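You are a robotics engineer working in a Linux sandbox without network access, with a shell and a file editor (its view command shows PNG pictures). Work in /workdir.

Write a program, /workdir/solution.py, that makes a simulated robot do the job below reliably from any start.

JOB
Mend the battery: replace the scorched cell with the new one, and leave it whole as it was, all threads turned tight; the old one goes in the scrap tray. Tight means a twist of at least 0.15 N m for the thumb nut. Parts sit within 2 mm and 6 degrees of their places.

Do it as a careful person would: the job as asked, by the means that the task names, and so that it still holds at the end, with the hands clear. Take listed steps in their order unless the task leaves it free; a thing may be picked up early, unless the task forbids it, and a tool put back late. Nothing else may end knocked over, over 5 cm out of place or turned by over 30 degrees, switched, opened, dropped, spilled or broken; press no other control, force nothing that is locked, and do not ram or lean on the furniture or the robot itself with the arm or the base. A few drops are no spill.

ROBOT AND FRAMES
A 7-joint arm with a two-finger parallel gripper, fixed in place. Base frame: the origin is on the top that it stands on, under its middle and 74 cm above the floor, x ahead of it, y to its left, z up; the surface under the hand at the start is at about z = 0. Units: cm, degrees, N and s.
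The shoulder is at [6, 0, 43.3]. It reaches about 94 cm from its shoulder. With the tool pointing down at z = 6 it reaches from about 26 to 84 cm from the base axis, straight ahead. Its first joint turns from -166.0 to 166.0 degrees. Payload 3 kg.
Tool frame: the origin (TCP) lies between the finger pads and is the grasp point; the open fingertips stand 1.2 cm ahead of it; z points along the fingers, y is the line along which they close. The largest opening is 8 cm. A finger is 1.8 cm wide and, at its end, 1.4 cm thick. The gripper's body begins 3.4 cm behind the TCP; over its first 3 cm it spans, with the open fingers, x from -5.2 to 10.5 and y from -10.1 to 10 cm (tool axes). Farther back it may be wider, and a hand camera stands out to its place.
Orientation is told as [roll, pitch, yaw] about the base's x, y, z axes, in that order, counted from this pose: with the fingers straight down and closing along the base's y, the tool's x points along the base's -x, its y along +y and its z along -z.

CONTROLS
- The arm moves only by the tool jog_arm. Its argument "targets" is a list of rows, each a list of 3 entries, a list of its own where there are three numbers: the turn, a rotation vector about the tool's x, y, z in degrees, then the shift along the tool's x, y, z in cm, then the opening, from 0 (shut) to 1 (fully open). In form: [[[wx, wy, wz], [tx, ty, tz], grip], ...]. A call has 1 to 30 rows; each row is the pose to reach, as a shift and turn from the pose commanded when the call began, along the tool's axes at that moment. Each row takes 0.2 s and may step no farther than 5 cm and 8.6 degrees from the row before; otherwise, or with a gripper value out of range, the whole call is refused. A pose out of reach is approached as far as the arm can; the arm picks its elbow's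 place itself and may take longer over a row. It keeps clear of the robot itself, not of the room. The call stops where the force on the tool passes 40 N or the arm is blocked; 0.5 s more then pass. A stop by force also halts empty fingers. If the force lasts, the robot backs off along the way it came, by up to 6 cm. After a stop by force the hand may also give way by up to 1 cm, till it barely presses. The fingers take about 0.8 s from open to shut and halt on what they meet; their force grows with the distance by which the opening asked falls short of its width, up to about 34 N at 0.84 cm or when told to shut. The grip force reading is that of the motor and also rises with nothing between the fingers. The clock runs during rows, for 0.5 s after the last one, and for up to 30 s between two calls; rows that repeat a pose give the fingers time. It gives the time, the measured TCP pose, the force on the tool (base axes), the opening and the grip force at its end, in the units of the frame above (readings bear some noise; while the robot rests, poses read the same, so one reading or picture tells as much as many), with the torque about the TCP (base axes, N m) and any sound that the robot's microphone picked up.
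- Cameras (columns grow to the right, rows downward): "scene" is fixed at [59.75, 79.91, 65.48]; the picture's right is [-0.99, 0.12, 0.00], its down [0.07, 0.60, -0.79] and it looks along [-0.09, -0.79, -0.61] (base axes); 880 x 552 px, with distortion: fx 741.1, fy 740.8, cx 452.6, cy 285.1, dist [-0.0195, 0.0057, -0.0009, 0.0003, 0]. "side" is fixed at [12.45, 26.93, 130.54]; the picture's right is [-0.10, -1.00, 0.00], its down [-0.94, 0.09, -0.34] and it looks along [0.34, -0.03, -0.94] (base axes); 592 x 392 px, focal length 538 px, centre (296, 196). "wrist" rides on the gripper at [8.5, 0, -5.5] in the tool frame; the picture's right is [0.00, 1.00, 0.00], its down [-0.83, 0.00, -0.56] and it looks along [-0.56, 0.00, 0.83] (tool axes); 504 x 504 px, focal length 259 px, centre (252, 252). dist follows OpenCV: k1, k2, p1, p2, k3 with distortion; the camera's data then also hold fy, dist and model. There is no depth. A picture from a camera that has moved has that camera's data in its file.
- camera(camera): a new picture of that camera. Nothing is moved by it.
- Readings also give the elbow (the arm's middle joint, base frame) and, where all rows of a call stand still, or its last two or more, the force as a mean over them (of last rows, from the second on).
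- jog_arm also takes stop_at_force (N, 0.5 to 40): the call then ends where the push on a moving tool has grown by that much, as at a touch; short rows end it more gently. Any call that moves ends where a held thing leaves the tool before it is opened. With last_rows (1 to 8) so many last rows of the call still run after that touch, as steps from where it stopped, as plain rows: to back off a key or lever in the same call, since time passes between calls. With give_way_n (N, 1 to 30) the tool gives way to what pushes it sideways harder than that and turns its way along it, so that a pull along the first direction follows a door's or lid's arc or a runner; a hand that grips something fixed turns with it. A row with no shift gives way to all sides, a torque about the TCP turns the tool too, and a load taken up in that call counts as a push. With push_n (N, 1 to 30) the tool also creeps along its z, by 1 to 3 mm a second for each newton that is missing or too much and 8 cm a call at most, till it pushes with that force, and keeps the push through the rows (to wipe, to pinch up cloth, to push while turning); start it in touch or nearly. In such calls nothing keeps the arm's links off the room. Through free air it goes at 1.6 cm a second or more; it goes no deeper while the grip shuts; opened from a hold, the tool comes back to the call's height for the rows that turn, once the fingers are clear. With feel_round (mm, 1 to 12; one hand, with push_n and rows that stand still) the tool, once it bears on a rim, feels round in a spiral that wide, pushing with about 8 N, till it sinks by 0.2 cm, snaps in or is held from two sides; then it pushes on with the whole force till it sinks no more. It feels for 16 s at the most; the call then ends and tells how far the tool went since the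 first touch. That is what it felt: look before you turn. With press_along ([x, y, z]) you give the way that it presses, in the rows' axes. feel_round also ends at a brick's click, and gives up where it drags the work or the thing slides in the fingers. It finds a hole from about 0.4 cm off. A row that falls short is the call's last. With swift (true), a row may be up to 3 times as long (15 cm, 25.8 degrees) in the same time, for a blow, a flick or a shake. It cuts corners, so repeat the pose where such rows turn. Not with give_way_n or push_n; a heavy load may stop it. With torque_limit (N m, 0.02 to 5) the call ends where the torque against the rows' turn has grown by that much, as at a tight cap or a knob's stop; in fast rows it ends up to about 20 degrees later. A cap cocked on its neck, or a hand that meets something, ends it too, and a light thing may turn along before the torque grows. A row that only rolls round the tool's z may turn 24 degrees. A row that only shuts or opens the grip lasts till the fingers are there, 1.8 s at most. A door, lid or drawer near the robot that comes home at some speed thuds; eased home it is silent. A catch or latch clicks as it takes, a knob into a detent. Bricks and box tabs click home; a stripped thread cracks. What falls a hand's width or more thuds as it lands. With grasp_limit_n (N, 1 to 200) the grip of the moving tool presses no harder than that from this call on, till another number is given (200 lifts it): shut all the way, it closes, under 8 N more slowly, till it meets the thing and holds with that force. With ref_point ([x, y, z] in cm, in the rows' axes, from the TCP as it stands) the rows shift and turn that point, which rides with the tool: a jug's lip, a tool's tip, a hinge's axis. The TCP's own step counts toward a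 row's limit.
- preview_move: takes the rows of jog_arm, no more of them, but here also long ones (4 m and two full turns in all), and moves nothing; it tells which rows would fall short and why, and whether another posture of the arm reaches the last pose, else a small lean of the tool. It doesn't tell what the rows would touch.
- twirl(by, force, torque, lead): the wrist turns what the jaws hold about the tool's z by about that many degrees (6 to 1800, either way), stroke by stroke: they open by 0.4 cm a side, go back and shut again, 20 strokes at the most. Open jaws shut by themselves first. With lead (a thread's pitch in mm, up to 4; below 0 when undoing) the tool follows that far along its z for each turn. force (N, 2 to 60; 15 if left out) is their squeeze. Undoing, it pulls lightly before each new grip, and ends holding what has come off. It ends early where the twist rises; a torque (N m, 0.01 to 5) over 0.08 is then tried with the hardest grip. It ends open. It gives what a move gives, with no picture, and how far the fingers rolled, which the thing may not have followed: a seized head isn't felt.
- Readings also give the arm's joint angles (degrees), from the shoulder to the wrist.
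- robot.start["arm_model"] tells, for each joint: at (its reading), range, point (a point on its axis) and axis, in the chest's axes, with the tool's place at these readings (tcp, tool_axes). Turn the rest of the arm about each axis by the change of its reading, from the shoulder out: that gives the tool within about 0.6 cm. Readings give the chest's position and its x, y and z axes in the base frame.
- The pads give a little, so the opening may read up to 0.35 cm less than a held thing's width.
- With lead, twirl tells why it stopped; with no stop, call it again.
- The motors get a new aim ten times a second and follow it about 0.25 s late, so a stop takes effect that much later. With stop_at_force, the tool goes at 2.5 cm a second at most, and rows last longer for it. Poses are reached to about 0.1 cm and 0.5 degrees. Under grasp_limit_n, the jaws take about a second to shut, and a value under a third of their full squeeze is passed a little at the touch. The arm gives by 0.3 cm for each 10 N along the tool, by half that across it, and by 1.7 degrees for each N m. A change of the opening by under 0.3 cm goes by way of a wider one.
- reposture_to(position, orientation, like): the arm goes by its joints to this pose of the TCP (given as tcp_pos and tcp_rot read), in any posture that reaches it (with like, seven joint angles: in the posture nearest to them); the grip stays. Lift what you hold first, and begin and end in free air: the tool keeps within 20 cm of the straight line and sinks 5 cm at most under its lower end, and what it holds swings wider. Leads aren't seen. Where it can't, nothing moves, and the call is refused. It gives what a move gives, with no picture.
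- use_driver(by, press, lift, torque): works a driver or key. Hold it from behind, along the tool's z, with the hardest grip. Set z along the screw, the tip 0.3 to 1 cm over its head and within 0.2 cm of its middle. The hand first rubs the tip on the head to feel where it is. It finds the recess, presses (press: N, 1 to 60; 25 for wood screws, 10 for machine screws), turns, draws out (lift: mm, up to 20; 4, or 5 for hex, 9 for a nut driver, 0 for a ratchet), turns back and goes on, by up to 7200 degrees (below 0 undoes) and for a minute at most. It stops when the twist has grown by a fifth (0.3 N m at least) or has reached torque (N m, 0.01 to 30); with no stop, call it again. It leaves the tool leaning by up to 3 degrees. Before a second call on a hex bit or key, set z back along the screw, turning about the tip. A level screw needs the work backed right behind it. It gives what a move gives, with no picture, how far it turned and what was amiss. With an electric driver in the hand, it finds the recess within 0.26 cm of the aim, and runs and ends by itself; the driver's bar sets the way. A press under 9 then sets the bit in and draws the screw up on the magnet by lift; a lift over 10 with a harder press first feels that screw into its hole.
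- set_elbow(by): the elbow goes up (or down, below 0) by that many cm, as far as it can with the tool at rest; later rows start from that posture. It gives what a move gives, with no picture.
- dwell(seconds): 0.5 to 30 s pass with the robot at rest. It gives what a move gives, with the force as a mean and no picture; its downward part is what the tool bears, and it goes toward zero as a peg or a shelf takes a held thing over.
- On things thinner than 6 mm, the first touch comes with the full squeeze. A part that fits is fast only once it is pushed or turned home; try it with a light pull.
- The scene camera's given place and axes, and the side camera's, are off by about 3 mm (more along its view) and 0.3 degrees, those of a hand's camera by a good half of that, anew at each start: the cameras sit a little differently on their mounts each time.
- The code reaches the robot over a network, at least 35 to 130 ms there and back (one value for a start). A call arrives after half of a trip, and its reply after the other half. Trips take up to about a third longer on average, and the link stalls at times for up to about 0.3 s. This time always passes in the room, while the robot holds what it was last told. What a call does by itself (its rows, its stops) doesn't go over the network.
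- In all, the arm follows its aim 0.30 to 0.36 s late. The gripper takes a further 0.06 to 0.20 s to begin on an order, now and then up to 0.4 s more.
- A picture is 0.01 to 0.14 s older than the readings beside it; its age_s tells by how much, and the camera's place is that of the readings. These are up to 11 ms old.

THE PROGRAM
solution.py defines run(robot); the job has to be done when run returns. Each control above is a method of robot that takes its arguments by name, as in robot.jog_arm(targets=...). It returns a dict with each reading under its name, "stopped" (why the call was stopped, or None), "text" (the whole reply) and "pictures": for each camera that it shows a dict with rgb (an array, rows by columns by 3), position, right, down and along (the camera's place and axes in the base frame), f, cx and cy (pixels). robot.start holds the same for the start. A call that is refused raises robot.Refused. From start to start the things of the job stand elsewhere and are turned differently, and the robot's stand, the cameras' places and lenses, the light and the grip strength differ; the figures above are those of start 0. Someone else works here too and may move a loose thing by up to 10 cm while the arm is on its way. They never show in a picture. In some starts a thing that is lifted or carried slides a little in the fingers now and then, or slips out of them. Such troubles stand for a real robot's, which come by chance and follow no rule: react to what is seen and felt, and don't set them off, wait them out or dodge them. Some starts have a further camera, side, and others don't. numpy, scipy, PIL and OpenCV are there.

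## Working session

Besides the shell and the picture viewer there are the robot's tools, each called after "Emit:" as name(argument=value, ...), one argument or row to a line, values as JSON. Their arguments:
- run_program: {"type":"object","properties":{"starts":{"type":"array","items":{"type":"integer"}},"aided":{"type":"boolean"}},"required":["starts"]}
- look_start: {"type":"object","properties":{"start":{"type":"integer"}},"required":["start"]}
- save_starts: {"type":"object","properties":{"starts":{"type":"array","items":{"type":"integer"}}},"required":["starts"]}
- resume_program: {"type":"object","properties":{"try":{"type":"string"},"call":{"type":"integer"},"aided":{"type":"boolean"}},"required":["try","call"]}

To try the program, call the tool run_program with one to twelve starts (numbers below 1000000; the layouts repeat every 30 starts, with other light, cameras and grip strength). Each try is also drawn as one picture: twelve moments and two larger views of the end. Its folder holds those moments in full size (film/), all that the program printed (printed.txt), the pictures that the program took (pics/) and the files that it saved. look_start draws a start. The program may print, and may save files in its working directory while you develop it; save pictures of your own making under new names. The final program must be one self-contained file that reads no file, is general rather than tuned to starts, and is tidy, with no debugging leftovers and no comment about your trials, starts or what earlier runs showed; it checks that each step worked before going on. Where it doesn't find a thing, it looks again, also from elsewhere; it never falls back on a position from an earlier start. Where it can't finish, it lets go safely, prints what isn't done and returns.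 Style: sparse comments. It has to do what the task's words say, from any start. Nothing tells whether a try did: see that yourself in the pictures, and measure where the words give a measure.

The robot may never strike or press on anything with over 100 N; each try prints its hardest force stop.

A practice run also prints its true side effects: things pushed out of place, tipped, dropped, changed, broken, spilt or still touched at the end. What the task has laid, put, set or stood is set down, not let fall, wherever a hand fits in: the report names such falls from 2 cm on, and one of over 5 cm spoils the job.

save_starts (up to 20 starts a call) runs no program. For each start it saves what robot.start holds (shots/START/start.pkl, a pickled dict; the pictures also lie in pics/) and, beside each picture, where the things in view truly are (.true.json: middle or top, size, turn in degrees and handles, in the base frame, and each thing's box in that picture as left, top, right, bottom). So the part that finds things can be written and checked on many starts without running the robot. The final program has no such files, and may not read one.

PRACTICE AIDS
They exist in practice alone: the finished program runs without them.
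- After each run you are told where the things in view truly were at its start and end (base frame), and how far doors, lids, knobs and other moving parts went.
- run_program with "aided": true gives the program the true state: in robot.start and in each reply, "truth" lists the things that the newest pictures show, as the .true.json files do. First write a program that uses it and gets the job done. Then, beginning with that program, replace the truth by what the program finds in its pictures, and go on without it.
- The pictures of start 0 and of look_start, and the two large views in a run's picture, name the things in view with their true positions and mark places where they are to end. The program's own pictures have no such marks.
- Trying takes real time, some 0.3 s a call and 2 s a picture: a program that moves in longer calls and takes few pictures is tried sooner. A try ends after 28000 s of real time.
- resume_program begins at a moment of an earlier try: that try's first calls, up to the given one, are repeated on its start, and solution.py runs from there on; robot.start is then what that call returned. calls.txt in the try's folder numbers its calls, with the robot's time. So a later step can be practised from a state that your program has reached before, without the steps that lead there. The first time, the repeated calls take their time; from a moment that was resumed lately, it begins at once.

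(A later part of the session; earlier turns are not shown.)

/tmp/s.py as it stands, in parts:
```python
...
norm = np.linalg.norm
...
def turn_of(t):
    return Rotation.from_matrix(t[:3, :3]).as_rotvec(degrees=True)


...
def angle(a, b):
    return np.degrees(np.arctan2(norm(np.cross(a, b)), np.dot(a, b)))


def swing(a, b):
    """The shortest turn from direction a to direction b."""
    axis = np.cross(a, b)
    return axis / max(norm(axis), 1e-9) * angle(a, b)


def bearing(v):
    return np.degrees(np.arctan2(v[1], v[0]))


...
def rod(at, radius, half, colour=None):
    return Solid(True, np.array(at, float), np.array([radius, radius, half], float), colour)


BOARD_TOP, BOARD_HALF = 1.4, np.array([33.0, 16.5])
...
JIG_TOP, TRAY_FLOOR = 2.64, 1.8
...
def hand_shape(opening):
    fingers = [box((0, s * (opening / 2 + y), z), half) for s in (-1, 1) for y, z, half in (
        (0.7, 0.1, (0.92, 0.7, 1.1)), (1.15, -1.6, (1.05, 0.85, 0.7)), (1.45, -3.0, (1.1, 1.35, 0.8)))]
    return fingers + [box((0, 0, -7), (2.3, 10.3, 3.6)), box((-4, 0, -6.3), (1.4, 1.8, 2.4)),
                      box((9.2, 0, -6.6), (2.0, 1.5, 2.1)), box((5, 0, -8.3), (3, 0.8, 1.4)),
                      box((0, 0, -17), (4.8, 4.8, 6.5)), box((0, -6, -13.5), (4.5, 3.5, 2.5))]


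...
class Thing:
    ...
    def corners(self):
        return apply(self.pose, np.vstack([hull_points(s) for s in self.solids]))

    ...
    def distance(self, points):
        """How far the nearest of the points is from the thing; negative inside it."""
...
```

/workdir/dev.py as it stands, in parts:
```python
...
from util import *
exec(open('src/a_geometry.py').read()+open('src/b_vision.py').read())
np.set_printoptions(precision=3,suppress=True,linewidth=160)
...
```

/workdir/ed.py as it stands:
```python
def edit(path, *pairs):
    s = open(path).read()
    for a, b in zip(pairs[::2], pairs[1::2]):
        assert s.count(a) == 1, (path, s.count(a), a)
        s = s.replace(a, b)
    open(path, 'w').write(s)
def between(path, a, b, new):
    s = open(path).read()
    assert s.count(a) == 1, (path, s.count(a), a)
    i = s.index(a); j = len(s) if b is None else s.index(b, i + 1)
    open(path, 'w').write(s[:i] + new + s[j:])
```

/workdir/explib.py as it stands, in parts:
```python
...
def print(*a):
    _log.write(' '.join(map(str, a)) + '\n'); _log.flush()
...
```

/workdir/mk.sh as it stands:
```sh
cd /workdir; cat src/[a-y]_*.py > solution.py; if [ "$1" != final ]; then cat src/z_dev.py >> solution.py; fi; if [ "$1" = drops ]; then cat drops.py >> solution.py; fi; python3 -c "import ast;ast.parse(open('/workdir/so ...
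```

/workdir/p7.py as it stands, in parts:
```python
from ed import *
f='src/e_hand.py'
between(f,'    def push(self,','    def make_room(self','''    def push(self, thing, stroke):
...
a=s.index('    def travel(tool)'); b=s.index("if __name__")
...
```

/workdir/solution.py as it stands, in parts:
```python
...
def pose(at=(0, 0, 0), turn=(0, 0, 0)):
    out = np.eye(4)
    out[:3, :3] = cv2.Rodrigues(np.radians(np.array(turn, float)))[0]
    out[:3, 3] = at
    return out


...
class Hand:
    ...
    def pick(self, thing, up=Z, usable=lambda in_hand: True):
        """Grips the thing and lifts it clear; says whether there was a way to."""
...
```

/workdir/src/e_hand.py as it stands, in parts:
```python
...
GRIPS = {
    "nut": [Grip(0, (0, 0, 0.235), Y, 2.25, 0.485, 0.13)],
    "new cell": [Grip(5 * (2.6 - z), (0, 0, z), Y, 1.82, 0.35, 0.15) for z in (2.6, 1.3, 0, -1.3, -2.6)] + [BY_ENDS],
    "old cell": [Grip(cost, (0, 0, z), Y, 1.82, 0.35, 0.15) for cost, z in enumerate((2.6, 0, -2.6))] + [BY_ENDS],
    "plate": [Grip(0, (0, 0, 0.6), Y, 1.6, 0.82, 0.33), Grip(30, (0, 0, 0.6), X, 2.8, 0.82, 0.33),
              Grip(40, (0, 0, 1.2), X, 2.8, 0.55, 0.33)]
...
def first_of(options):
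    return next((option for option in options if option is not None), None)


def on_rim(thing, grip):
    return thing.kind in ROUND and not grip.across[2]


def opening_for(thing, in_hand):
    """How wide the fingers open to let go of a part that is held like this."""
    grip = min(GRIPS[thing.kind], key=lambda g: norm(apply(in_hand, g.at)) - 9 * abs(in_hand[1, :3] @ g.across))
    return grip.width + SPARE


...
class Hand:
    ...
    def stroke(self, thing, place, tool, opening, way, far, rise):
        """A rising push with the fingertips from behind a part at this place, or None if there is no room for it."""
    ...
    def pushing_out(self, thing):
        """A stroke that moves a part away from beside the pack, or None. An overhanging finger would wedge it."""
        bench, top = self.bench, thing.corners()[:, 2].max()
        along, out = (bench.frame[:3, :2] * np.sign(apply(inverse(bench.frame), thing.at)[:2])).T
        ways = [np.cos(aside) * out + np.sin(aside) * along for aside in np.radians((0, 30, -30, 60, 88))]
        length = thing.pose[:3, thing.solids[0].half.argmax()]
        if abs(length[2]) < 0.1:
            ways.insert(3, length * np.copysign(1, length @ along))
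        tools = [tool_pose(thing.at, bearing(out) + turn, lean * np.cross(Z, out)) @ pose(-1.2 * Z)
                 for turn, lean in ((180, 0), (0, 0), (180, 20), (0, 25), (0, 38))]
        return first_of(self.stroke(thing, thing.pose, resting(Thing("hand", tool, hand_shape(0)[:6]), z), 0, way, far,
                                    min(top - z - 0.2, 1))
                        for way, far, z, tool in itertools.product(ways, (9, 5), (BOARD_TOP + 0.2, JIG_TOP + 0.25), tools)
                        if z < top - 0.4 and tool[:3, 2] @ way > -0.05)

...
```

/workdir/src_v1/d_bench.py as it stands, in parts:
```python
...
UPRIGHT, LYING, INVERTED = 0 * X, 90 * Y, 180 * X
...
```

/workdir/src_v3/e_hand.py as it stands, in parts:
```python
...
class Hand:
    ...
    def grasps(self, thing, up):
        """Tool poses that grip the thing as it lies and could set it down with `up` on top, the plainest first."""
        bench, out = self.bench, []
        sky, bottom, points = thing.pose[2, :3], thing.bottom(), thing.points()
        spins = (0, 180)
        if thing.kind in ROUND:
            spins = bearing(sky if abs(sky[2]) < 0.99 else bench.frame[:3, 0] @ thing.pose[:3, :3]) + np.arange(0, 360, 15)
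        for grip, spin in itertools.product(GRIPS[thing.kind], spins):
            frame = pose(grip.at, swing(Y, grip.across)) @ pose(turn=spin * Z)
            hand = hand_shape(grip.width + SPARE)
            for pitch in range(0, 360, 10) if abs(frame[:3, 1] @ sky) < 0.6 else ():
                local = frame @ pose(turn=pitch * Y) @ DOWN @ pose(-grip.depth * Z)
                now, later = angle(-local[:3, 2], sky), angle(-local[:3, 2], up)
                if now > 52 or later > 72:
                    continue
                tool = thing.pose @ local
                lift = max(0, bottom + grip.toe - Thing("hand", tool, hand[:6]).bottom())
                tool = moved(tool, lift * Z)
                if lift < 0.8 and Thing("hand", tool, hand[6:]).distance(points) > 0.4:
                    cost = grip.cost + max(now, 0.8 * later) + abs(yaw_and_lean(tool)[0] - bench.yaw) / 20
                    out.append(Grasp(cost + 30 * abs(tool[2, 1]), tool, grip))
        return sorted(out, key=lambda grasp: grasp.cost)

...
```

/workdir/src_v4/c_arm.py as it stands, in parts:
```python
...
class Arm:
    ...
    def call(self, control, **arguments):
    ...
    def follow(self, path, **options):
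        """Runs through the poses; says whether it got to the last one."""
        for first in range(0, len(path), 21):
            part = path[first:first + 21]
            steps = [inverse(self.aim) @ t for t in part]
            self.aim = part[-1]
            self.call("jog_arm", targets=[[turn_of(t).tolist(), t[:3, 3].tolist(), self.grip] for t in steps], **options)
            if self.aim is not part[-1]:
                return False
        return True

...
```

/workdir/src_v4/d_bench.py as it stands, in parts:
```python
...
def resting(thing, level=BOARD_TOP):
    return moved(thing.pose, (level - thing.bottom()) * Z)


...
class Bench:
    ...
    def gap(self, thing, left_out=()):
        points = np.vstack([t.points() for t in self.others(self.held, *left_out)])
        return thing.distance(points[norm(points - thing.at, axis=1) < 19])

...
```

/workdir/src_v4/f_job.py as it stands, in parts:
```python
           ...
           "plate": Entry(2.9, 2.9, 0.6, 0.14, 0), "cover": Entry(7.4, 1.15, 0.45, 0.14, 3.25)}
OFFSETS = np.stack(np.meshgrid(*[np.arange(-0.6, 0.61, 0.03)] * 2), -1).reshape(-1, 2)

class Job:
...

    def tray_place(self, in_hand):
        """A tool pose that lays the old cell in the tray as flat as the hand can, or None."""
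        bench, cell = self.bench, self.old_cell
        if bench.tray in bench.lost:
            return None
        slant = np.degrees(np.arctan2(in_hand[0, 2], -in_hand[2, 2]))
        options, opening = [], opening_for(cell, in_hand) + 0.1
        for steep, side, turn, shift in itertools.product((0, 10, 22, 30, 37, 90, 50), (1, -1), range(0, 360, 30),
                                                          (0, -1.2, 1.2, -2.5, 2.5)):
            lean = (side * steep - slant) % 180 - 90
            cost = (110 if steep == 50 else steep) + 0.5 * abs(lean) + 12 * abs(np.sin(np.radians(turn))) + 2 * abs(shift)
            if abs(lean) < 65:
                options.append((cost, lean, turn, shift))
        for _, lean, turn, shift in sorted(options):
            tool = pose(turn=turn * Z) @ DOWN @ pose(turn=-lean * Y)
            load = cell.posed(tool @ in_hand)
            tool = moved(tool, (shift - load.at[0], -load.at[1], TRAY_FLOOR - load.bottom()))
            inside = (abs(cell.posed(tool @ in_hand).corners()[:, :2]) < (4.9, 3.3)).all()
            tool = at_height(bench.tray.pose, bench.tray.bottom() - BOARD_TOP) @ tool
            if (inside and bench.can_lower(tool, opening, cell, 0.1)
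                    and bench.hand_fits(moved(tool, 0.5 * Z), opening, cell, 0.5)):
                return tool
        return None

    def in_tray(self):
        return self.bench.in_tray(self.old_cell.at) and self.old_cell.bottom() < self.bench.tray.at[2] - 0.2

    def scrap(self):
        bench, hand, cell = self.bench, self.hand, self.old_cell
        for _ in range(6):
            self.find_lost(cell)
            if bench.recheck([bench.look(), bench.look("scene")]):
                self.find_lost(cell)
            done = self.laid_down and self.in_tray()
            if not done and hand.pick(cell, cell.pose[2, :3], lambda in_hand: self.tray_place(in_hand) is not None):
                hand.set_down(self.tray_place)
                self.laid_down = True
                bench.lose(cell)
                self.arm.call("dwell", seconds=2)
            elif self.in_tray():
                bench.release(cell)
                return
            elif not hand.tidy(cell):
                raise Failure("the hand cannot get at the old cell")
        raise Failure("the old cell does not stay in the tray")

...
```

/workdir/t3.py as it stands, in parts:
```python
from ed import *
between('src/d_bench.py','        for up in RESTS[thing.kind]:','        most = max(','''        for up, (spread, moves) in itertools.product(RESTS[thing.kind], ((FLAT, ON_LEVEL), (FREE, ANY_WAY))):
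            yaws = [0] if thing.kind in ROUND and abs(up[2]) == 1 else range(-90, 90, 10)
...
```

```bash
cd /workdir && python3 - <<'E'
from ed import *
edit('src/f_job.py','def tray_place(self, in_hand):','def tray_place(self, in_hand, slopes=ANY_SLOPE):',
'''itertools.product((0, 10, 22, 30, 37, 90, 50), (1, -1), range(0, 360, 30),
                                                          (0, -1.2, 1.2, -2.5, 2.5)):''','''itertools.product(slopes, (1, -1), range(0, 360, 30), (0, -1.2, 1.2, -2.5, 2.5)):''',
'''OFFSETS = np''','''LYING = (0, 10, 22, 30, 37)
ANY_SLOPE = LYING + (90, 50)
OFFSETS = np''',
'''            if not done and hand.pick(cell, cell.pose[2, :3], lambda in_hand: self.tray_place(in_hand) is not None):
''','''            if not done and (self.pick_old_cell(LYING) or self.pick_old_cell(ANY_SLOPE)):
''',
'''    def in_tray(self):''','''    def pick_old_cell(self, slopes):
        cell = self.old_cell
        return self.hand.pick(cell, cell.pose[2, :3], lambda in_hand: self.tray_place(in_hand, slopes) is not None)

    def in_tray(self):''')
E
bash mk.sh final; cat > lint.py <<'E'
import ast,re,collections
s=open('solution.py').read(); t=ast.parse(s)
words=collections.Counter(re.findall(r'[A-Za-z_]\w*',s))
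for n in ast.walk(t):
    if isinstance(n,(ast.FunctionDef,ast.ClassDef)) and words[n.name]<2: print('unused def',n.name)
    if isinstance(n,ast.FunctionDef):
        st={x.id for x in ast.walk(n) if isinstance(x,ast.Name) and isinstance(x.ctx,ast.Store)}|{a.arg for a in n.args.args}
        ld={x.id for x in ast.walk(n) if isinstance(x,ast.Name) and isinstance(x.ctx,ast.Load)}
        for v in st-ld-{'_','self'}: print('unused var',n.name,v)
at=collections.Counter(x.attr for x in ast.walk(t) if isinstance(x,ast.Attribute) and isinstance(x.ctx,ast.Load))
for x in ast.walk(t):
    if isinstance(x,ast.Attribute) and isinstance(x.ctx,ast.Store) and not at[x.attr]: print('unused attr',x.attr)
print([w for w in words if w.isupper() and words[w]<2])
print(len(s.split('\n')),'lines; long:',[(i+1,len(l)) for i,l in enumerate(s.split('\n')) if len(l)>120])
E
python3 lint.py
```

```text
['INTER_LINEAR', 'BORDER_REPLICATE', 'MORPH_OPEN', 'CC_STAT_AREA', 'TCP']
1866 lines; long: [(209, 121), (672, 123), (695, 121), (891, 121), (1149, 125), (1203, 123), (1204, 123), (1310, 122), (1316, 121), (1566, 127), (1654, 121), (1664, 121), (1666, 122), (1710, 125)]
```

```bash
cd /workdir && awk 'length>120{print NR": "$0}' solution.py
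```

```text
209:     "burnt": lambda r, b, v: (r < 0.6) & ((r - b > 0) & (v < -0.6) | (b < -0.12) & (r < -0.1) | (b < 0.03) & (v < -1.4)),
672:         return [Thing("arm", pose((a + b) / 2, swing(Z, b - a)), [rod((0, 0, 0), radius + slack, norm(b - a) / 2 + slack)])
695:             self.call("jog_arm", targets=[[turn_of(t).tolist(), t[:3, 3].tolist(), self.grip] for t in steps], **options)
891:         return all(link.bottom() > BOARD_TOP + 2.5 and self.leaflet.distance(link.corners()) > 2 and self.gap(link) > 2.5
1149:     "cover": [Grip(3 * abs(x) + 8 * (2 - z), (x, 0, z), Y, 3.8, 0.3, 0.3) for x in (0, -2, 2, -4, 4, -6, 6) for z in (2, -2)]
1203:         all_round = bearing(sky if abs(sky[2]) < 0.99 else bench.frame[:3, 0] @ thing.pose[:3, :3]) + np.arange(0, 360, 15)
1204:         for grip, spin in [(g, spin) for g in GRIPS[thing.kind] for spin in (all_round if on_rim(thing, g) else (0, 180))]:
1310:                         for way, far, z, tool in itertools.product(ways, (9, 5), (BOARD_TOP + 0.2, JIG_TOP + 0.25), tools)
1316:         """Looks at the thing again and brings the open fingers round it. Returns the grasp, or None if there is none."""
1566:         return norm(off[:2, 3]) < 0.35 and abs(off[2, 3]) < (0.75 if thing.kind == "nut" else 0.3) and angle(off[:3, 2], Z) < 7
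1654:         votes = [white_ring(cell, [picture]) * (-1) ** abs(i - first) for i, cell in enumerate(self.cells) if i != first]
1664:         for steep, side, turn, shift in itertools.product(slopes, (1, -1), range(0, 360, 30), (0, -1.2, 1.2, -2.5, 2.5)):
1666:             cost = (110 if steep == 50 else steep) + 0.5 * abs(lean) + 12 * abs(np.sin(np.radians(turn))) + 2 * abs(shift)
1710:         pictures = [bench.look_from(bench.spot(x, 0, OVER_PACK), bench.yaw + turn) for x, turn in ((0, -90), (0, 0), (9, 0))]
```

```bash
cd /workdir && cat > p8.py <<'E'
from ed import *
edit('src/b_vision.py','''(r < 0.6) & ((r - b > 0) & (v < -0.6) | (b < -0.12) & (r < -0.1) | (b < 0.03) & (v < -1.4)),''','''(r < 0.6) & ((r > b) & (v < -0.6) | (b < -0.12) & (r < -0.1) | (b < 0.03) & (v < -1.4)),''')
edit('src/c_arm.py','''        return [Thing("arm", pose((a + b) / 2, swing(Z, b - a)), [rod((0, 0, 0), radius + slack, norm(b - a) / 2 + slack)])
                for a, b, radius in spans]''','''        return [Thing("arm", pose((a + b) / 2, swing(Z, b - a)), [rod(0 * Z, radius + slack, norm(b - a) / 2 + slack)])
                for a, b, radius in spans]''',
'''            self.aim = part[-1]
            self.call("jog_arm", targets=[[turn_of(t).tolist(), t[:3, 3].tolist(), self.grip] for t in steps], **options)
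''','''            rows = [[turn_of(t).tolist(), t[:3, 3].tolist(), self.grip] for t in steps]
            self.aim = part[-1]
            self.call("jog_arm", targets=rows, **options)
''')
edit('src/d_bench.py','''self.leaflet.distance(link.corners()) > 2 and self.gap(link) > 2.5
                   for link''','''self.leaflet.distance(link.corners()) > 2
                   and self.gap(link) > 2.5 for link''')
edit('src/e_hand.py','''Y, 3.8, 0.3, 0.3) for x in (0, -2, 2, -4, 4, -6, 6) for z in (2, -2)]''','''Y, 3.8, 0.3, 0.3)
              for x in (0, -2, 2, -4, 4, -6, 6) for z in (2, -2)]''',
'''        all_round = bearing(sky if abs(sky[2]) < 0.99 else bench.frame[:3, 0] @ thing.pose[:3, :3]) + np.arange(0, 360, 15)
        for grip, spin in [(g, spin) for g in GRIPS[thing.kind] for spin in (all_round if on_rim(thing, g) else (0, 180))]:''',
'''        spins = bearing(sky if abs(sky[2]) < 0.99 else bench.frame[:3, 0] @ thing.pose[:3, :3]) + np.arange(0, 360, 15)
        for grip, spin in [(g, spin) for g in GRIPS[thing.kind] for spin in (spins if on_rim(thing, g) else (0, 180))]:''',
'''        return first_of(self.stroke(thing, thing.pose, resting(Thing("hand", tool, hand_shape(0)[:6]), z), 0, way, far,
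                                    min(top - z - 0.2, 1))
                        for way, far, z, tool in itertools.product(ways, (9, 5), (BOARD_TOP + 0.2, JIG_TOP + 0.25), tools)
                        if z < top - 0.4 and tool[:3, 2] @ way > -0.05)''',
'''        starts = [(resting(Thing("hand", tool, hand_shape(0)[:6]), z), min(top - z - 0.2, 1))
                  for z in (BOARD_TOP + 0.2, JIG_TOP + 0.25) if z < top - 0.4 for tool in tools]
        return first_of(self.stroke(thing, thing.pose, tool, 0, way, far, rise)
                        for way in ways for far in (9, 5) for tool, rise in starts if tool[:3, 2] @ way > -0.05)''',
'Returns the grasp, or None if there is none.','Returns the grasp, if there is one.')
edit('src/f_job.py','''        return norm(off[:2, 3]) < 0.35 and abs(off[2, 3]) < (0.75 if thing.kind == "nut" else 0.3) and angle(off[:3, 2], Z) < 7''',
'''        leeway = 0.75 if thing.kind == "nut" else 0.3
        return norm(off[:2, 3]) < 0.35 and abs(off[2, 3]) < leeway and angle(off[:3, 2], Z) < 7''',
'''(-1) ** abs(i - first) for i, cell in enumerate(self.cells) if i != first]''','''(-1) ** abs(i - first)
                 for i, cell in enumerate(self.cells) if i != first]''',
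'''        options, opening = [], opening_for(cell, in_hand) + 0.1
''','''        options, opening, shifts = [], opening_for(cell, in_hand) + 0.1, (0, -1.2, 1.2, -2.5, 2.5)
''','''range(0, 360, 30), (0, -1.2, 1.2, -2.5, 2.5)):''','''range(0, 360, 30), shifts):''',
'''            cost = (110 if steep == 50 else steep) + 0.5 * abs(lean) + 12 * abs(np.sin(np.radians(turn))) + 2 * abs(shift)
''','''            cost = (110 if steep == 50 else steep) + 0.5 * abs(lean)
            cost += 12 * abs(np.sin(np.radians(turn))) + 2 * abs(shift)
''',
'''bench.yaw + turn) for x, turn in ((0, -90), (0, 0), (9, 0))]''','''bench.yaw + turn)
                    for x, turn in ((0, -90), (0, 0), (9, 0))]''')
E
python3 p8.py; bash mk.sh final; python3 lint.py; bash mk.sh; python3 t7.py | tail -12
```

```text
['INTER_LINEAR', 'BORDER_REPLICATE', 'MORPH_OPEN', 'CC_STAT_AREA', 'TCP']
1872 lines; long: []
   2.1 s
  FAIL
t22 plate [54.33 32.94  2.66] yaw 44.0 up [ 0.02 -0.04 -1.  ] [-3.27  4.43  2.66] 1.0 1.440977520574572
  shift cover [0. 0. 1.] 0 -> [-24.     7.5    4.65] 134.904632455766
   2.9 s
   push [-8.99  0.31  0.  ]
   1.7 s
  shift plate [-0.01  0.04 -1.  ] 60 -> [-6.   13.5   2.62] 44.887598692417754
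   0.8 s
   roll [-0.  -7.5  0. ]
   0.1 s
  ok
```

Emit:
run_program(
  starts=[36,40,42,52,59,37,41,43,44,46],
)

```text
start 36: the program ran to its end; ended at 1359 s after 464 calls; force stops 0; side effects: none; picture: runs/027_start36/film.png
truly, at the start (base frame, cm): new cell middle [61.1, 34.4, 4.7], turned -5.0 degrees; pack cover middle [59.7, 25.1, 7.0], turned -135.0 degrees; thumb nut middle [64.1, 29.5, 11.0], turned -135.0 degrees; thumb nut middle [55.4, 20.7, 11.0], turned -135.0 degrees; pack scrap top [52.5, 12.7, 1.8], turned 138.0 degrees; cell holder middle [59.7, 25.1, 6.3], turned -135.0 degrees; grey work board middle [59.7, 25.1, 1.4], turned -135.0 degrees; scrap tray middle [52.5, 12.7, 2.7], turned 138.0 degrees
truly, at the end (base frame, cm): battery cell middle [62.8, 28.1, 5.1], turned -136.0 degrees; battery cell middle [61.3, 26.6, 5.1], turned -136.0 degrees; new cell middle [59.8, 25.1, 5.1], turned -36.0 degrees; battery cell middle [58.2, 23.6, 5.1], turned -135.0 degrees; battery cell middle [56.6, 22.1, 5.1], turned -135.0 degrees; contact plate middle [59.7, 25.0, 9.0], turned -135.0 degrees; pack cover middle [59.8, 25.1, 7.0], turned -135.0 degrees; thumb nut middle [64.1, 29.4, 11.0], turned 103.0 degrees; thumb nut middle [55.3, 20.7, 11.0], turned -93.0 degrees; scorched cell middle [51.7, 12.8, 2.7], turned -103.0 degrees; pack scrap top [52.5, 12.7, 1.8], turned 138.0 degrees; cell holder middle [59.7, 25.1, 6.3], turned -135.0 degrees; grey work board middle [59.7, 25.1, 1.4], turned -135.0 degrees; scrap tray middle [52.5, 12.7, 2.7], turned 138.0 degrees; leaflet middle [79.5, 5.3, 13.3], turned -135.0 degrees
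The battery is mended.

start 40: the program ran to its end; ended at 1491 s after 544 calls; force stops 0; side effects: none; picture: runs/027_start40/film.png
truly, at the start (base frame, cm): new cell middle [78.2, 36.9, 4.7], turned -106.0 degrees; pack cover middle [59.7, 25.1, 7.0], turned -135.0 degrees; thumb nut middle [64.1, 29.5, 11.0], turned -135.0 degrees; thumb nut middle [55.4, 20.7, 11.0], turned -135.0 degrees; pack scrap top [62.3, 13.7, 1.8], turned 60.0 degrees; scrap tray middle [62.3, 13.7, 2.7], turned 60.0 degrees; leaflet middle [79.1, 3.9, 13.3], turned -136.0 degrees
truly, at the end (base frame, cm): battery cell middle [62.8, 28.1, 5.1], turned -136.0 degrees; battery cell middle [61.2, 26.6, 5.1], turned -135.0 degrees; new cell middle [59.6, 25.1, 5.1], turned -106.0 degrees; battery cell middle [58.2, 23.6, 5.1], turned -135.0 degrees; battery cell middle [56.6, 22.1, 5.1], turned -135.0 degrees; contact plate middle [59.7, 25.1, 9.0], turned -136.0 degrees; pack cover middle [59.7, 25.1, 7.0], turned -135.0 degrees; thumb nut middle [64.1, 29.4, 11.0], turned 16.0 degrees; thumb nut middle [55.3, 20.7, 11.0], turned -156.0 degrees; scorched cell middle [61.8, 11.3, 2.7], turned 0.0 degrees; pack scrap top [62.3, 13.7, 1.8], turned 60.0 degrees; cell holder middle [59.7, 25.1, 6.3], turned -135.0 degrees; grey work board middle [59.7, 25.1, 1.4], turned -135.0 degrees; scrap tray middle [62.3, 13.7, 2.7], turned 60.0 degrees; leaflet middle [79.1, 3.9, 13.3], turned -136.0 degrees
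The battery is mended.

start 42: the program ran to its end; ended at 1399 s after 472 calls; force stops 0; side effects: none; picture: runs/027_start42/film.png
truly, at the start (base frame, cm): new cell middle [66.0, 41.9, 4.7], turned 92.0 degrees; pack cover middle [56.2, 28.6, 7.0], turned -135.0 degrees; thumb nut middle [60.6, 33.0, 11.0], turned -135.0 degrees; thumb nut middle [51.8, 24.3, 11.0], turned -135.0 degrees; pack scrap top [60.2, 18.3, 1.8], turned 55.0 degrees; leaflet middle [76.0, 8.9, 13.3], turned -135.0 degrees; scrap tray middle [60.2, 18.3, 2.7], turned 55.0 degrees
truly, at the end (base frame, cm): battery cell middle [59.3, 31.6, 5.1], turned -136.0 degrees; battery cell middle [57.7, 30.1, 5.1], turned -136.0 degrees; new cell middle [56.2, 28.6, 5.1], turned 91.0 degrees; battery cell middle [54.6, 27.2, 5.1], turned -136.0 degrees; battery cell middle [53.1, 25.6, 5.1], turned -135.0 degrees; contact plate middle [56.2, 28.7, 9.0], turned -136.0 degrees; pack cover middle [56.2, 28.7, 7.0], turned -136.0 degrees; thumb nut middle [60.6, 33.0, 11.0], turned 23.0 degrees; thumb nut middle [51.8, 24.3, 11.0], turned -9.0 degrees; scorched cell middle [60.3, 17.1, 2.7], turned -37.0 degrees; pack scrap top [60.2, 18.2, 1.8], turned 55.0 degrees; cell holder middle [56.2, 28.6, 6.3], turned -135.0 degrees; grey work board middle [56.2, 28.6, 1.4], turned -135.0 degrees; scrap tray middle [60.2, 18.2, 2.7], turned 55.0 degrees; leaflet middle [76.0, 8.9, 13.3], turned -135.0 degrees
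The battery is mended.

start 52: the program ran to its end; ended at 1340 s after 482 calls; force stops 0; side effects: none; picture: runs/027_start52/film.png
truly, at the start (base frame, cm): new cell middle [46.5, 32.4, 4.7], turned 83.0 degrees; pack cover middle [59.8, 32.2, 7.0], turned -135.0 degrees; thumb nut middle [64.1, 36.6, 11.0], turned -135.0 degrees; thumb nut middle [55.4, 27.8, 11.0], turned -135.0 degrees; pack scrap top [69.2, 27.4, 1.8], turned -126.0 degrees; cell holder middle [59.8, 32.2, 6.3], turned -135.0 degrees; grey work board middle [59.8, 32.2, 1.4], turned -135.0 degrees; scrap tray middle [69.2, 27.4, 2.7], turned -126.0 degrees
truly, at the end (base frame, cm): battery cell middle [62.8, 35.1, 5.1], turned -136.0 degrees; battery cell middle [61.3, 33.7, 5.1], turned -136.0 degrees; new cell middle [59.8, 32.2, 5.1], turned 98.0 degrees; battery cell middle [58.2, 30.7, 5.1], turned -135.0 degrees; battery cell middle [56.7, 29.2, 5.1], turned -135.0 degrees; contact plate middle [59.7, 32.1, 9.0], turned -135.0 degrees; pack cover middle [59.9, 32.2, 7.0], turned -135.0 degrees; thumb nut middle [64.2, 36.5, 11.0], turned -14.0 degrees; thumb nut middle [55.3, 27.8, 11.0], turned -106.0 degrees; scorched cell middle [69.4, 26.6, 2.7], turned -64.0 degrees; pack scrap top [69.2, 27.4, 1.8], turned -126.0 degrees; cell holder middle [59.7, 32.2, 6.3], turned -135.0 degrees; grey work board middle [59.7, 32.2, 1.4], turned -135.0 degrees; scrap tray middle [69.2, 27.4, 2.7], turned -126.0 degrees; leaflet middle [79.5, 12.4, 13.3], turned -135.0 degrees
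The battery is mended.

start 59: the program ran to its end; ended at 1348 s after 471 calls; force stops 0; side effects: none; picture: runs/027_start59/film.png
truly, at the start (base frame, cm): new cell middle [76.9, 25.7, 4.7], turned 132.0 degrees; pack cover middle [59.8, 18.0, 7.0], turned -135.0 degrees; thumb nut middle [64.1, 22.4, 11.0], turned -135.0 degrees; thumb nut middle [55.4, 13.6, 11.0], turned -135.0 degrees; pack scrap top [65.1, 9.0, 1.8], turned 39.0 degrees; scrap tray middle [65.1, 9.0, 2.7], turned 39.0 degrees; leaflet middle [79.5, -1.7, 13.3], turned -135.0 degrees; cell holder middle [59.8, 18.0, 6.3], turned -135.0 degrees; grey work board middle [59.8, 18.0, 1.4], turned -135.0 degrees
truly, at the end (base frame, cm): battery cell middle [62.8, 21.0, 5.1], turned -135.0 degrees; battery cell middle [61.3, 19.5, 5.1], turned -136.0 degrees; new cell middle [59.7, 18.0, 5.1], turned 131.0 degrees; battery cell middle [58.2, 16.5, 5.1], turned -136.0 degrees; battery cell middle [56.7, 15.0, 5.1], turned -136.0 degrees; contact plate middle [59.7, 18.0, 9.0], turned -136.0 degrees; pack cover middle [59.8, 18.0, 7.0], turned -135.0 degrees; thumb nut middle [64.1, 22.4, 11.0], turned 82.0 degrees; thumb nut middle [55.3, 13.7, 11.0], turned -91.0 degrees; scorched cell middle [64.4, 8.2, 2.7], turned -52.0 degrees; pack scrap top [65.1, 9.0, 1.8], turned 39.0 degrees; cell holder middle [59.7, 18.0, 6.3], turned -135.0 degrees; grey work board middle [59.7, 18.0, 1.4], turned -135.0 degrees; scrap tray middle [65.1, 9.0, 2.7], turned 39.0 degrees; leaflet middle [79.5, -1.7, 13.3], turned -135.0 degrees
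The battery is mended.

start 37: the program ran to its end; ended at 1371 s after 504 calls; force stops 0; side effects: none; picture: runs/027_start37/film.png
truly, at the start (base frame, cm): new cell middle [68.2, 41.9, 4.7], turned -147.0 degrees; pack cover middle [59.7, 25.1, 7.0], turned -135.0 degrees; thumb nut middle [64.1, 29.5, 11.0], turned -135.0 degrees; thumb nut middle [55.4, 20.7, 11.0], turned -135.0 degrees; pack scrap top [48.1, 6.4, 1.8], turned -135.0 degrees; scrap tray middle [48.1, 6.4, 2.7], turned -135.0 degrees
truly, at the end (base frame, cm): battery cell middle [62.8, 28.1, 5.1], turned -136.0 degrees; battery cell middle [61.2, 26.6, 5.1], turned -135.0 degrees; new cell middle [59.7, 25.0, 5.1], turned -147.0 degrees; contact plate middle [59.8, 25.1, 9.0], turned -136.0 degrees; pack cover middle [59.8, 25.2, 7.0], turned -135.0 degrees; thumb nut middle [64.1, 29.4, 11.0], turned 107.0 degrees; thumb nut middle [55.3, 20.7, 11.0], turned 4.0 degrees; scorched cell middle [46.8, 5.8, 2.7], turned 105.0 degrees; pack scrap top [48.1, 6.4, 1.8], turned -135.0 degrees; cell holder middle [59.7, 25.1, 6.3], turned -135.0 degrees; grey work board middle [59.7, 25.1, 1.4], turned -135.0 degrees; leaflet middle [79.0, 4.7, 13.3], turned -134.0 degrees; scrap tray middle [48.1, 6.4, 2.7], turned -135.0 degrees
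The battery is mended.

start 41: the program ran to its end; ended at 1352 s after 478 calls; force stops 0; side effects: none; picture: runs/027_start41/film.png
truly, at the start (base frame, cm): new cell middle [67.2, 40.2, 4.7], turned 0.0 degrees; pack cover middle [56.2, 28.6, 7.0], turned -135.0 degrees; thumb nut middle [60.6, 33.0, 11.0], turned -135.0 degrees; thumb nut middle [51.8, 24.3, 11.0], turned -135.0 degrees; pack scrap top [44.5, 9.9, 1.8], turned -135.0 degrees; leaflet middle [74.9, 7.8, 13.3], turned -136.0 degrees; scrap tray middle [44.5, 9.9, 2.7], turned -135.0 degrees
truly, at the end (base frame, cm): battery cell middle [59.2, 31.6, 5.1], turned -135.0 degrees; battery cell middle [57.7, 30.1, 5.1], turned -136.0 degrees; new cell middle [56.2, 28.6, 5.1], turned 14.0 degrees; battery cell middle [54.6, 27.1, 5.1], turned -136.0 degrees; battery cell middle [53.1, 25.6, 5.1], turned -136.0 degrees; contact plate middle [56.2, 28.6, 9.0], turned -135.0 degrees; pack cover middle [56.3, 28.6, 7.0], turned -136.0 degrees; thumb nut middle [60.6, 33.0, 11.0], turned -2.0 degrees; thumb nut middle [51.8, 24.3, 11.0], turned -2.0 degrees; scorched cell middle [43.8, 8.3, 2.7], turned -76.0 degrees; pack scrap top [44.5, 9.9, 1.8], turned -135.0 degrees; cell holder middle [56.2, 28.6, 6.3], turned -135.0 degrees; grey work board middle [56.2, 28.6, 1.4], turned -135.0 degrees; leaflet middle [74.9, 7.8, 13.3], turned -136.0 degrees; scrap tray middle [44.5, 9.9, 2.7], turned -135.0 degrees
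The battery is mended.

start 43: the program ran to its end; ended at 1392 s after 489 calls; force stops 0; side effects: none; picture: runs/027_start43/film.png
truly, at the start (base frame, cm): new cell middle [51.0, 10.0, 4.7], turned 60.0 degrees; pack cover middle [49.1, 21.6, 7.0], turned -135.0 degrees; thumb nut middle [53.5, 26.0, 11.0], turned -135.0 degrees; thumb nut middle [44.8, 17.2, 11.0], turned -135.0 degrees; pack scrap top [37.5, 2.8, 1.8], turned -135.0 degrees
truly, at the end (base frame, cm): battery cell middle [52.2, 24.6, 5.1], turned -135.0 degrees; battery cell middle [50.6, 23.0, 5.1], turned -135.0 degrees; new cell middle [49.1, 21.6, 5.1], turned 30.0 degrees; battery cell middle [47.6, 20.0, 5.1], turned -135.0 degrees; battery cell middle [46.0, 18.5, 5.1], turned -135.0 degrees; contact plate middle [49.1, 21.5, 9.0], turned -135.0 degrees; pack cover middle [49.1, 21.7, 7.0], turned -135.0 degrees; thumb nut middle [53.5, 25.9, 11.0], turned -99.0 degrees; thumb nut middle [44.7, 17.2, 11.0], turned -89.0 degrees; scorched cell middle [36.2, 2.8, 2.7], turned 164.0 degrees; pack scrap top [37.5, 2.8, 1.8], turned -135.0 degrees; cell holder middle [49.1, 21.5, 6.3], turned -135.0 degrees; grey work board middle [49.1, 21.6, 1.4], turned -135.0 degrees; scrap tray middle [37.5, 2.8, 2.7], turned -135.0 degrees; leaflet middle [71.1, 3.1, 13.3], turned -136.0 degrees
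The battery is mended.

start 44: the program ran to its end; ended at 1375 s after 473 calls; force stops 0; side effects: none; picture: runs/027_start44/film.png
truly, at the start (base frame, cm): new cell middle [52.8, 42.6, 4.7], turned 150.0 degrees; pack cover middle [52.7, 32.2, 7.0], turned -135.0 degrees; thumb nut middle [57.1, 36.6, 11.0], turned -135.0 degrees; thumb nut middle [48.3, 27.8, 11.0], turned -135.0 degrees; pack scrap top [41.0, 13.4, 1.8], turned -135.0 degrees
truly, at the end (base frame, cm): battery cell middle [55.7, 35.2, 5.1], turned -135.0 degrees; battery cell middle [54.2, 33.7, 5.1], turned -135.0 degrees; new cell middle [52.7, 32.1, 5.1], turned 120.0 degrees; battery cell middle [51.1, 30.6, 5.1], turned -135.0 degrees; battery cell middle [49.6, 29.1, 5.1], turned -135.0 degrees; contact plate middle [52.7, 32.2, 9.0], turned -135.0 degrees; pack cover middle [52.7, 32.1, 7.0], turned -136.0 degrees; thumb nut middle [57.1, 36.5, 11.0], turned 87.0 degrees; thumb nut middle [48.2, 27.8, 11.0], turned -3.0 degrees; scorched cell middle [40.5, 11.9, 2.7], turned -76.0 degrees; pack scrap top [41.0, 13.4, 1.8], turned -135.0 degrees; cell holder middle [52.7, 32.2, 6.3], turned -135.0 degrees; grey work board middle [52.7, 32.2, 1.4], turned -135.0 degrees; leaflet middle [72.3, 11.7, 13.3], turned -135.0 degrees; scrap tray middle [41.0, 13.4, 2.7], turned -135.0 degrees
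The battery is mended.

start 46: the program ran to its end; ended at 1377 s after 470 calls; force stops 0; side effects: none; picture: runs/027_start46/film.png
truly, at the start (base frame, cm): new cell middle [71.8, 44.1, 4.7], turned -8.0 degrees; pack cover middle [59.7, 25.1, 7.0], turned -135.0 degrees; thumb nut middle [64.1, 29.5, 11.0], turned -135.0 degrees; thumb nut middle [55.4, 20.7, 11.0], turned -135.0 degrees; pack scrap top [48.1, 6.4, 1.8], turned -135.0 degrees; scrap tray middle [48.1, 6.4, 2.7], turned -135.0 degrees; cell holder middle [59.7, 25.1, 6.3], turned -135.0 degrees; leaflet middle [80.4, 5.1, 13.3], turned -135.0 degrees; grey work board middle [59.7, 25.1, 1.4], turned -135.0 degrees
truly, at the end (base frame, cm): battery cell middle [62.8, 28.1, 5.1], turned -136.0 degrees; battery cell middle [61.2, 26.6, 5.1], turned -136.0 degrees; new cell middle [59.8, 25.1, 5.1], turned -8.0 degrees; battery cell middle [58.2, 23.6, 5.1], turned -136.0 degrees; battery cell middle [56.6, 22.1, 5.1], turned -136.0 degrees; contact plate middle [59.7, 25.1, 9.0], turned -135.0 degrees; pack cover middle [59.8, 25.0, 7.0], turned -136.0 degrees; thumb nut middle [64.1, 29.4, 11.0], turned 107.0 degrees; thumb nut middle [55.3, 20.7, 11.0], turned 2.0 degrees; scorched cell middle [47.0, 5.7, 2.7], turned -75.0 degrees; pack scrap top [48.1, 6.4, 1.8], turned -135.0 degrees; cell holder middle [59.7, 25.1, 6.3], turned -135.0 degrees; grey work board middle [59.7, 25.1, 1.4], turned -135.0 degrees; scrap tray middle [48.1, 6.4, 2.7], turned -135.0 degrees; leaflet middle [80.4, 5.1, 13.3], turned -135.0 degrees
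The battery is mended.
```

```bash
cd /workdir; python3 - <<'E'
import json,glob
for d in sorted(glob.glob('runs/027_*')):
    L=[json.loads(l) for l in open(d+'/replies.txt')]
    tw=[(o.get('fingers rolled'),o['stopped']) for n,k,o in L if n=='twirl' and 'torque' in k]
    print(d,[(r,s[-60:] if s and 'torque' in s else '-') for r,s in tw][-3:])
print([o['text'] for n,k,o in L if n=='twirl' and 'torque' in k][-1])
E
grep -H "!!\|SLID\|CHANGED" runs/027_*/log.txt | cut -c1-150; cat runs/027_start36/printed.txt
```

```text
runs/027_start36 [(1050.0, '-'), (766.0, 'the twist at the wrist rose to the torque asked for'), (0.0, 'the twist at the wrist rose to the torque asked for')]
runs/027_start37 [(1050.0, '-'), (769.0, 'the twist at the wrist rose to the torque asked for'), (0.0, 'the twist at the wrist rose to the torque asked for')]
runs/027_start40 [(1050.0, '-'), (768.0, 'the twist at the wrist rose to the torque asked for'), (1.0, 'the twist at the wrist rose to the torque asked for')]
runs/027_start41 [(1040.0, '-'), (768.0, 'the twist at the wrist rose to the torque asked for'), (0.0, 'the twist at the wrist rose to the torque asked for')]
runs/027_start42 [(1040.0, '-'), (793.0, 'the twist at the wrist rose to the torque asked for'), (8.0, 'the twist at the wrist rose to the torque asked for')]
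runs/027_start43 [(1060.0, '-'), (767.0, 'the twist at the wrist rose to the torque asked for'), (0.0, 'the twist at the wrist rose to the torque asked for')]
runs/027_start44 [(1040.0, '-'), (766.0, 'the twist at the wrist rose to the torque asked for'), (0.0, 'the twist at the wrist rose to the torque asked for')]
runs/027_start46 [(1050.0, '-'), (767.0, 'the twist at the wrist rose to the torque asked for'), (0.0, 'the twist at the wrist rose to the torque asked for')]
runs/027_start52 [(1040.0, '-'), (796.0, 'the twist at the wrist rose to the torque asked for'), (1.0, 'the twist at the wrist rose to the torque asked for')]
runs/027_start59 [(1050.0, '-'), (769.0, 'the twist at the wrist rose to the torque asked for'), (1.0, 'the twist at the wrist rose to the torque asked for')]
time: 1323.8
tcp_pos: [55.33, 13.67, 11.72]
tcp_rot: [0.0, 0.3, 41.9]
contact_force: [0.4, 0.1, -0.1]
mean force: [0.22, 0.01, 0.13]
wrist_torque: [0.03, 0.03, 0.0]
opening: 3.44
gripper_force: 0.1
joint angles: [6.0, 30.4, 7.7, 132.0, -12.9, 18.4, -17.0]
elbow: [28.77, 3.64, 66.28]
chest position: [-0.0, -0.0, 43.29]
chest axes: [[1.0, 0.0, 0.0], [0.0, 1.0, 0.0], [0.0, 0.0, 1.0]]
fingers rolled: 1.0
strokes: 2
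stopped: the twist at the wrist rose to the torque asked for
runs/027_start36/log.txt:   # recheck CHANGED tray [52.55 12.58  2.7 ] yaw -42.6 up [0. 0. 1.]; new cell [61.11 34.27  4.65] yaw 44.9 up [0. 0. 1.] lo
runs/027_start37/log.txt:   # recheck CHANGED tray [47.87  5.98  2.7 ] yaw 45.2 up [0. 0. 1.]; new cell [68.28 42.04  4.65] yaw 45.2 up [0. 0. 1.] los
runs/027_start37/log.txt:   # recheck CHANGED tray [47.87  5.98  2.7 ] yaw 45.2 up [0. 0. 1.]; new cell [67.53 41.83  4.65] yaw 45.2 up [0. 0. 1.]; nu
runs/027_start37/log.txt:   # recheck CHANGED tray [47.87  5.98  2.7 ] yaw 45.2 up [0. 0. 1.]; new cell [68.07 42.    4.65] yaw 45.2 up [0. 0. 1.]; nu
runs/027_start37/log.txt:   # recheck CHANGED tray [47.87  5.98  2.7 ] yaw 45.2 up [0. 0. 1.]; new cell [67.54 41.94  4.65] yaw 45.2 up [0. 0. 1.]; nu
runs/027_start37/log.txt:   # recheck CHANGED tray [47.87  5.98  2.7 ] yaw 45.2 up [0. 0. 1.]; new cell [68.23 41.95  4.65] yaw 45.2 up [0. 0. 1.]; nu
runs/027_start37/log.txt:   # recheck CHANGED tray [47.87  5.98  2.7 ] yaw 45.2 up [0. 0. 1.]; new cell [67.34 41.75  4.65] yaw 45.2 up [0. 0. 1.]; nu
runs/027_start37/log.txt:   # recheck CHANGED tray [47.87  5.98  2.7 ] yaw 45.2 up [0. 0. 1.]; nut [55.58 12.39  2.11] yaw -164.6 up [ 0. -0.  1.]; nu
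runs/027_start40/log.txt:   # recheck CHANGED tray [62.3  13.59  2.7 ] yaw 60.1 up [0. 0. 1.]; new cell [78.25 37.    4.65] yaw 45.1 up [0. 0. 1.] los
runs/027_start40/log.txt:   # recheck CHANGED tray [62.3  13.59  2.7 ] yaw 60.1 up [0. 0. 1.]; new cell [77.18 36.88  4.65] yaw 45.1 up [0. 0. 1.]; nu
runs/027_start40/log.txt:   # recheck CHANGED tray [62.3  13.59  2.7 ] yaw 60.1 up [0. 0. 1.]; new cell [78.37 36.99  4.65] yaw 45.1 up [0. 0. 1.]; nu
runs/027_start40/log.txt:   # recheck CHANGED tray [62.3  13.59  2.7 ] yaw 60.1 up [0. 0. 1.]; new cell [77.25 36.73  4.65] yaw 45.1 up [0. 0. 1.]; nu
runs/027_start40/log.txt:   # recheck CHANGED tray [62.3  13.59  2.7 ] yaw 60.1 up [0. 0. 1.]; new cell [78.27 36.97  4.65] yaw 45.1 up [0. 0. 1.]; nu
runs/027_start40/log.txt:   !! Setback it is not where it was
runs/027_start40/log.txt:   !! Setback the fingers did not close on it
runs/027_start40/log.txt:   # check_load SLID plate [58.22 32.74  2.75] yaw 34.7 up [-0.04 -0.03  1.  ] in hand [5.73 0.03 2.64] [ -0.23 -13.21   0.  
runs/027_start41/log.txt:   # recheck CHANGED tray [44.55  9.67  2.7 ] yaw 45.1 up [0. 0. 1.]; new cell [67.3  40.33  4.65] yaw 45.1 up [0. 0. 1.] los
runs/027_start41/log.txt:   # check_load SLID old cell [44.66  9.58 10.49] yaw 15.8 up [0.77 0.21 0.6 ] in hand [-0.51 -0.01  3.4 ] [ 0.09  0.12 -0.  
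runs/027_start41/log.txt:   # check_load SLID old cell [44.49  9.66  4.04] yaw 15.9 up [0.8  0.22 0.57] in hand [-0.08  0.05  3.21] [ 0.07  2.46 -0.  
runs/027_start42/log.txt:   # recheck CHANGED tray [60.3  18.23  2.7 ] yaw 55.0 up [0. 0. 1.]; new cell [66.04 42.02  4.65] yaw 45.0 up [0. 0. 1.] los
runs/027_start42/log.txt:   # check_load SLID nut [51.79 24.23 12.87] yaw 45.0 up [-0.  0.  1.] in hand [-0.02  0.02  1.38] [ 0.03  0.2  -0.  ] cpu 0.
runs/027_start43/log.txt:   # recheck CHANGED tray [37.31  2.6   2.7 ] yaw 44.9 up [0. 0. 1.]; new cell [50.95  9.98  4.65] yaw 44.9 up [0. 0. 1.] los
runs/027_start43/log.txt:   # check_load SLID old cell [36.41  2.04 11.22] yaw -104.8 up [-0.22 -0.86  0.47] in hand [-0.14 -0.    3.25] [ 0.35  1.91 
runs/027_start44/log.txt:   # recheck CHANGED tray [40.86 13.29  2.7 ] yaw 45.0 up [0. 0. 1.]; new cell [52.74 42.74  4.65] yaw 45.0 up [0. 0. 1.] los
runs/027_start44/log.txt:   # check_load SLID old cell [40.8  13.25  3.89] yaw 15.9 up [0.78 0.23 0.58] in hand [-0.27 -0.03  3.36] [ 1.08  2.26 -0.  
runs/027_start46/log.txt:   # recheck CHANGED tray [48.01  6.05  2.7 ] yaw 45.1 up [0. 0. 1.]; new cell [71.87 44.16  4.65] yaw 45.1 up [0. 0. 1.] los
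runs/027_start52/log.txt:   # recheck CHANGED tray [69.24 27.37  2.7 ] yaw 55.1 up [0. 0. 1.]; new cell [46.46 32.36  4.65] yaw 45.1 up [0. 0. 1.] los
runs/027_start59/log.txt:   # recheck CHANGED tray [65.23  8.83  2.7 ] yaw 38.6 up [0. 0. 1.]; new cell [76.86 25.67  4.65] yaw 44.9 up [0. 0. 1.] los
runs/027_start59/log.txt:   # check_load SLID old cell [60.01 18.22 12.42] yaw 44.9 up [0.06 0.05 1.  ] in hand [ 0.89 -0.02  2.93] [-0.4  34.44  0.  
The battery is mended.
```

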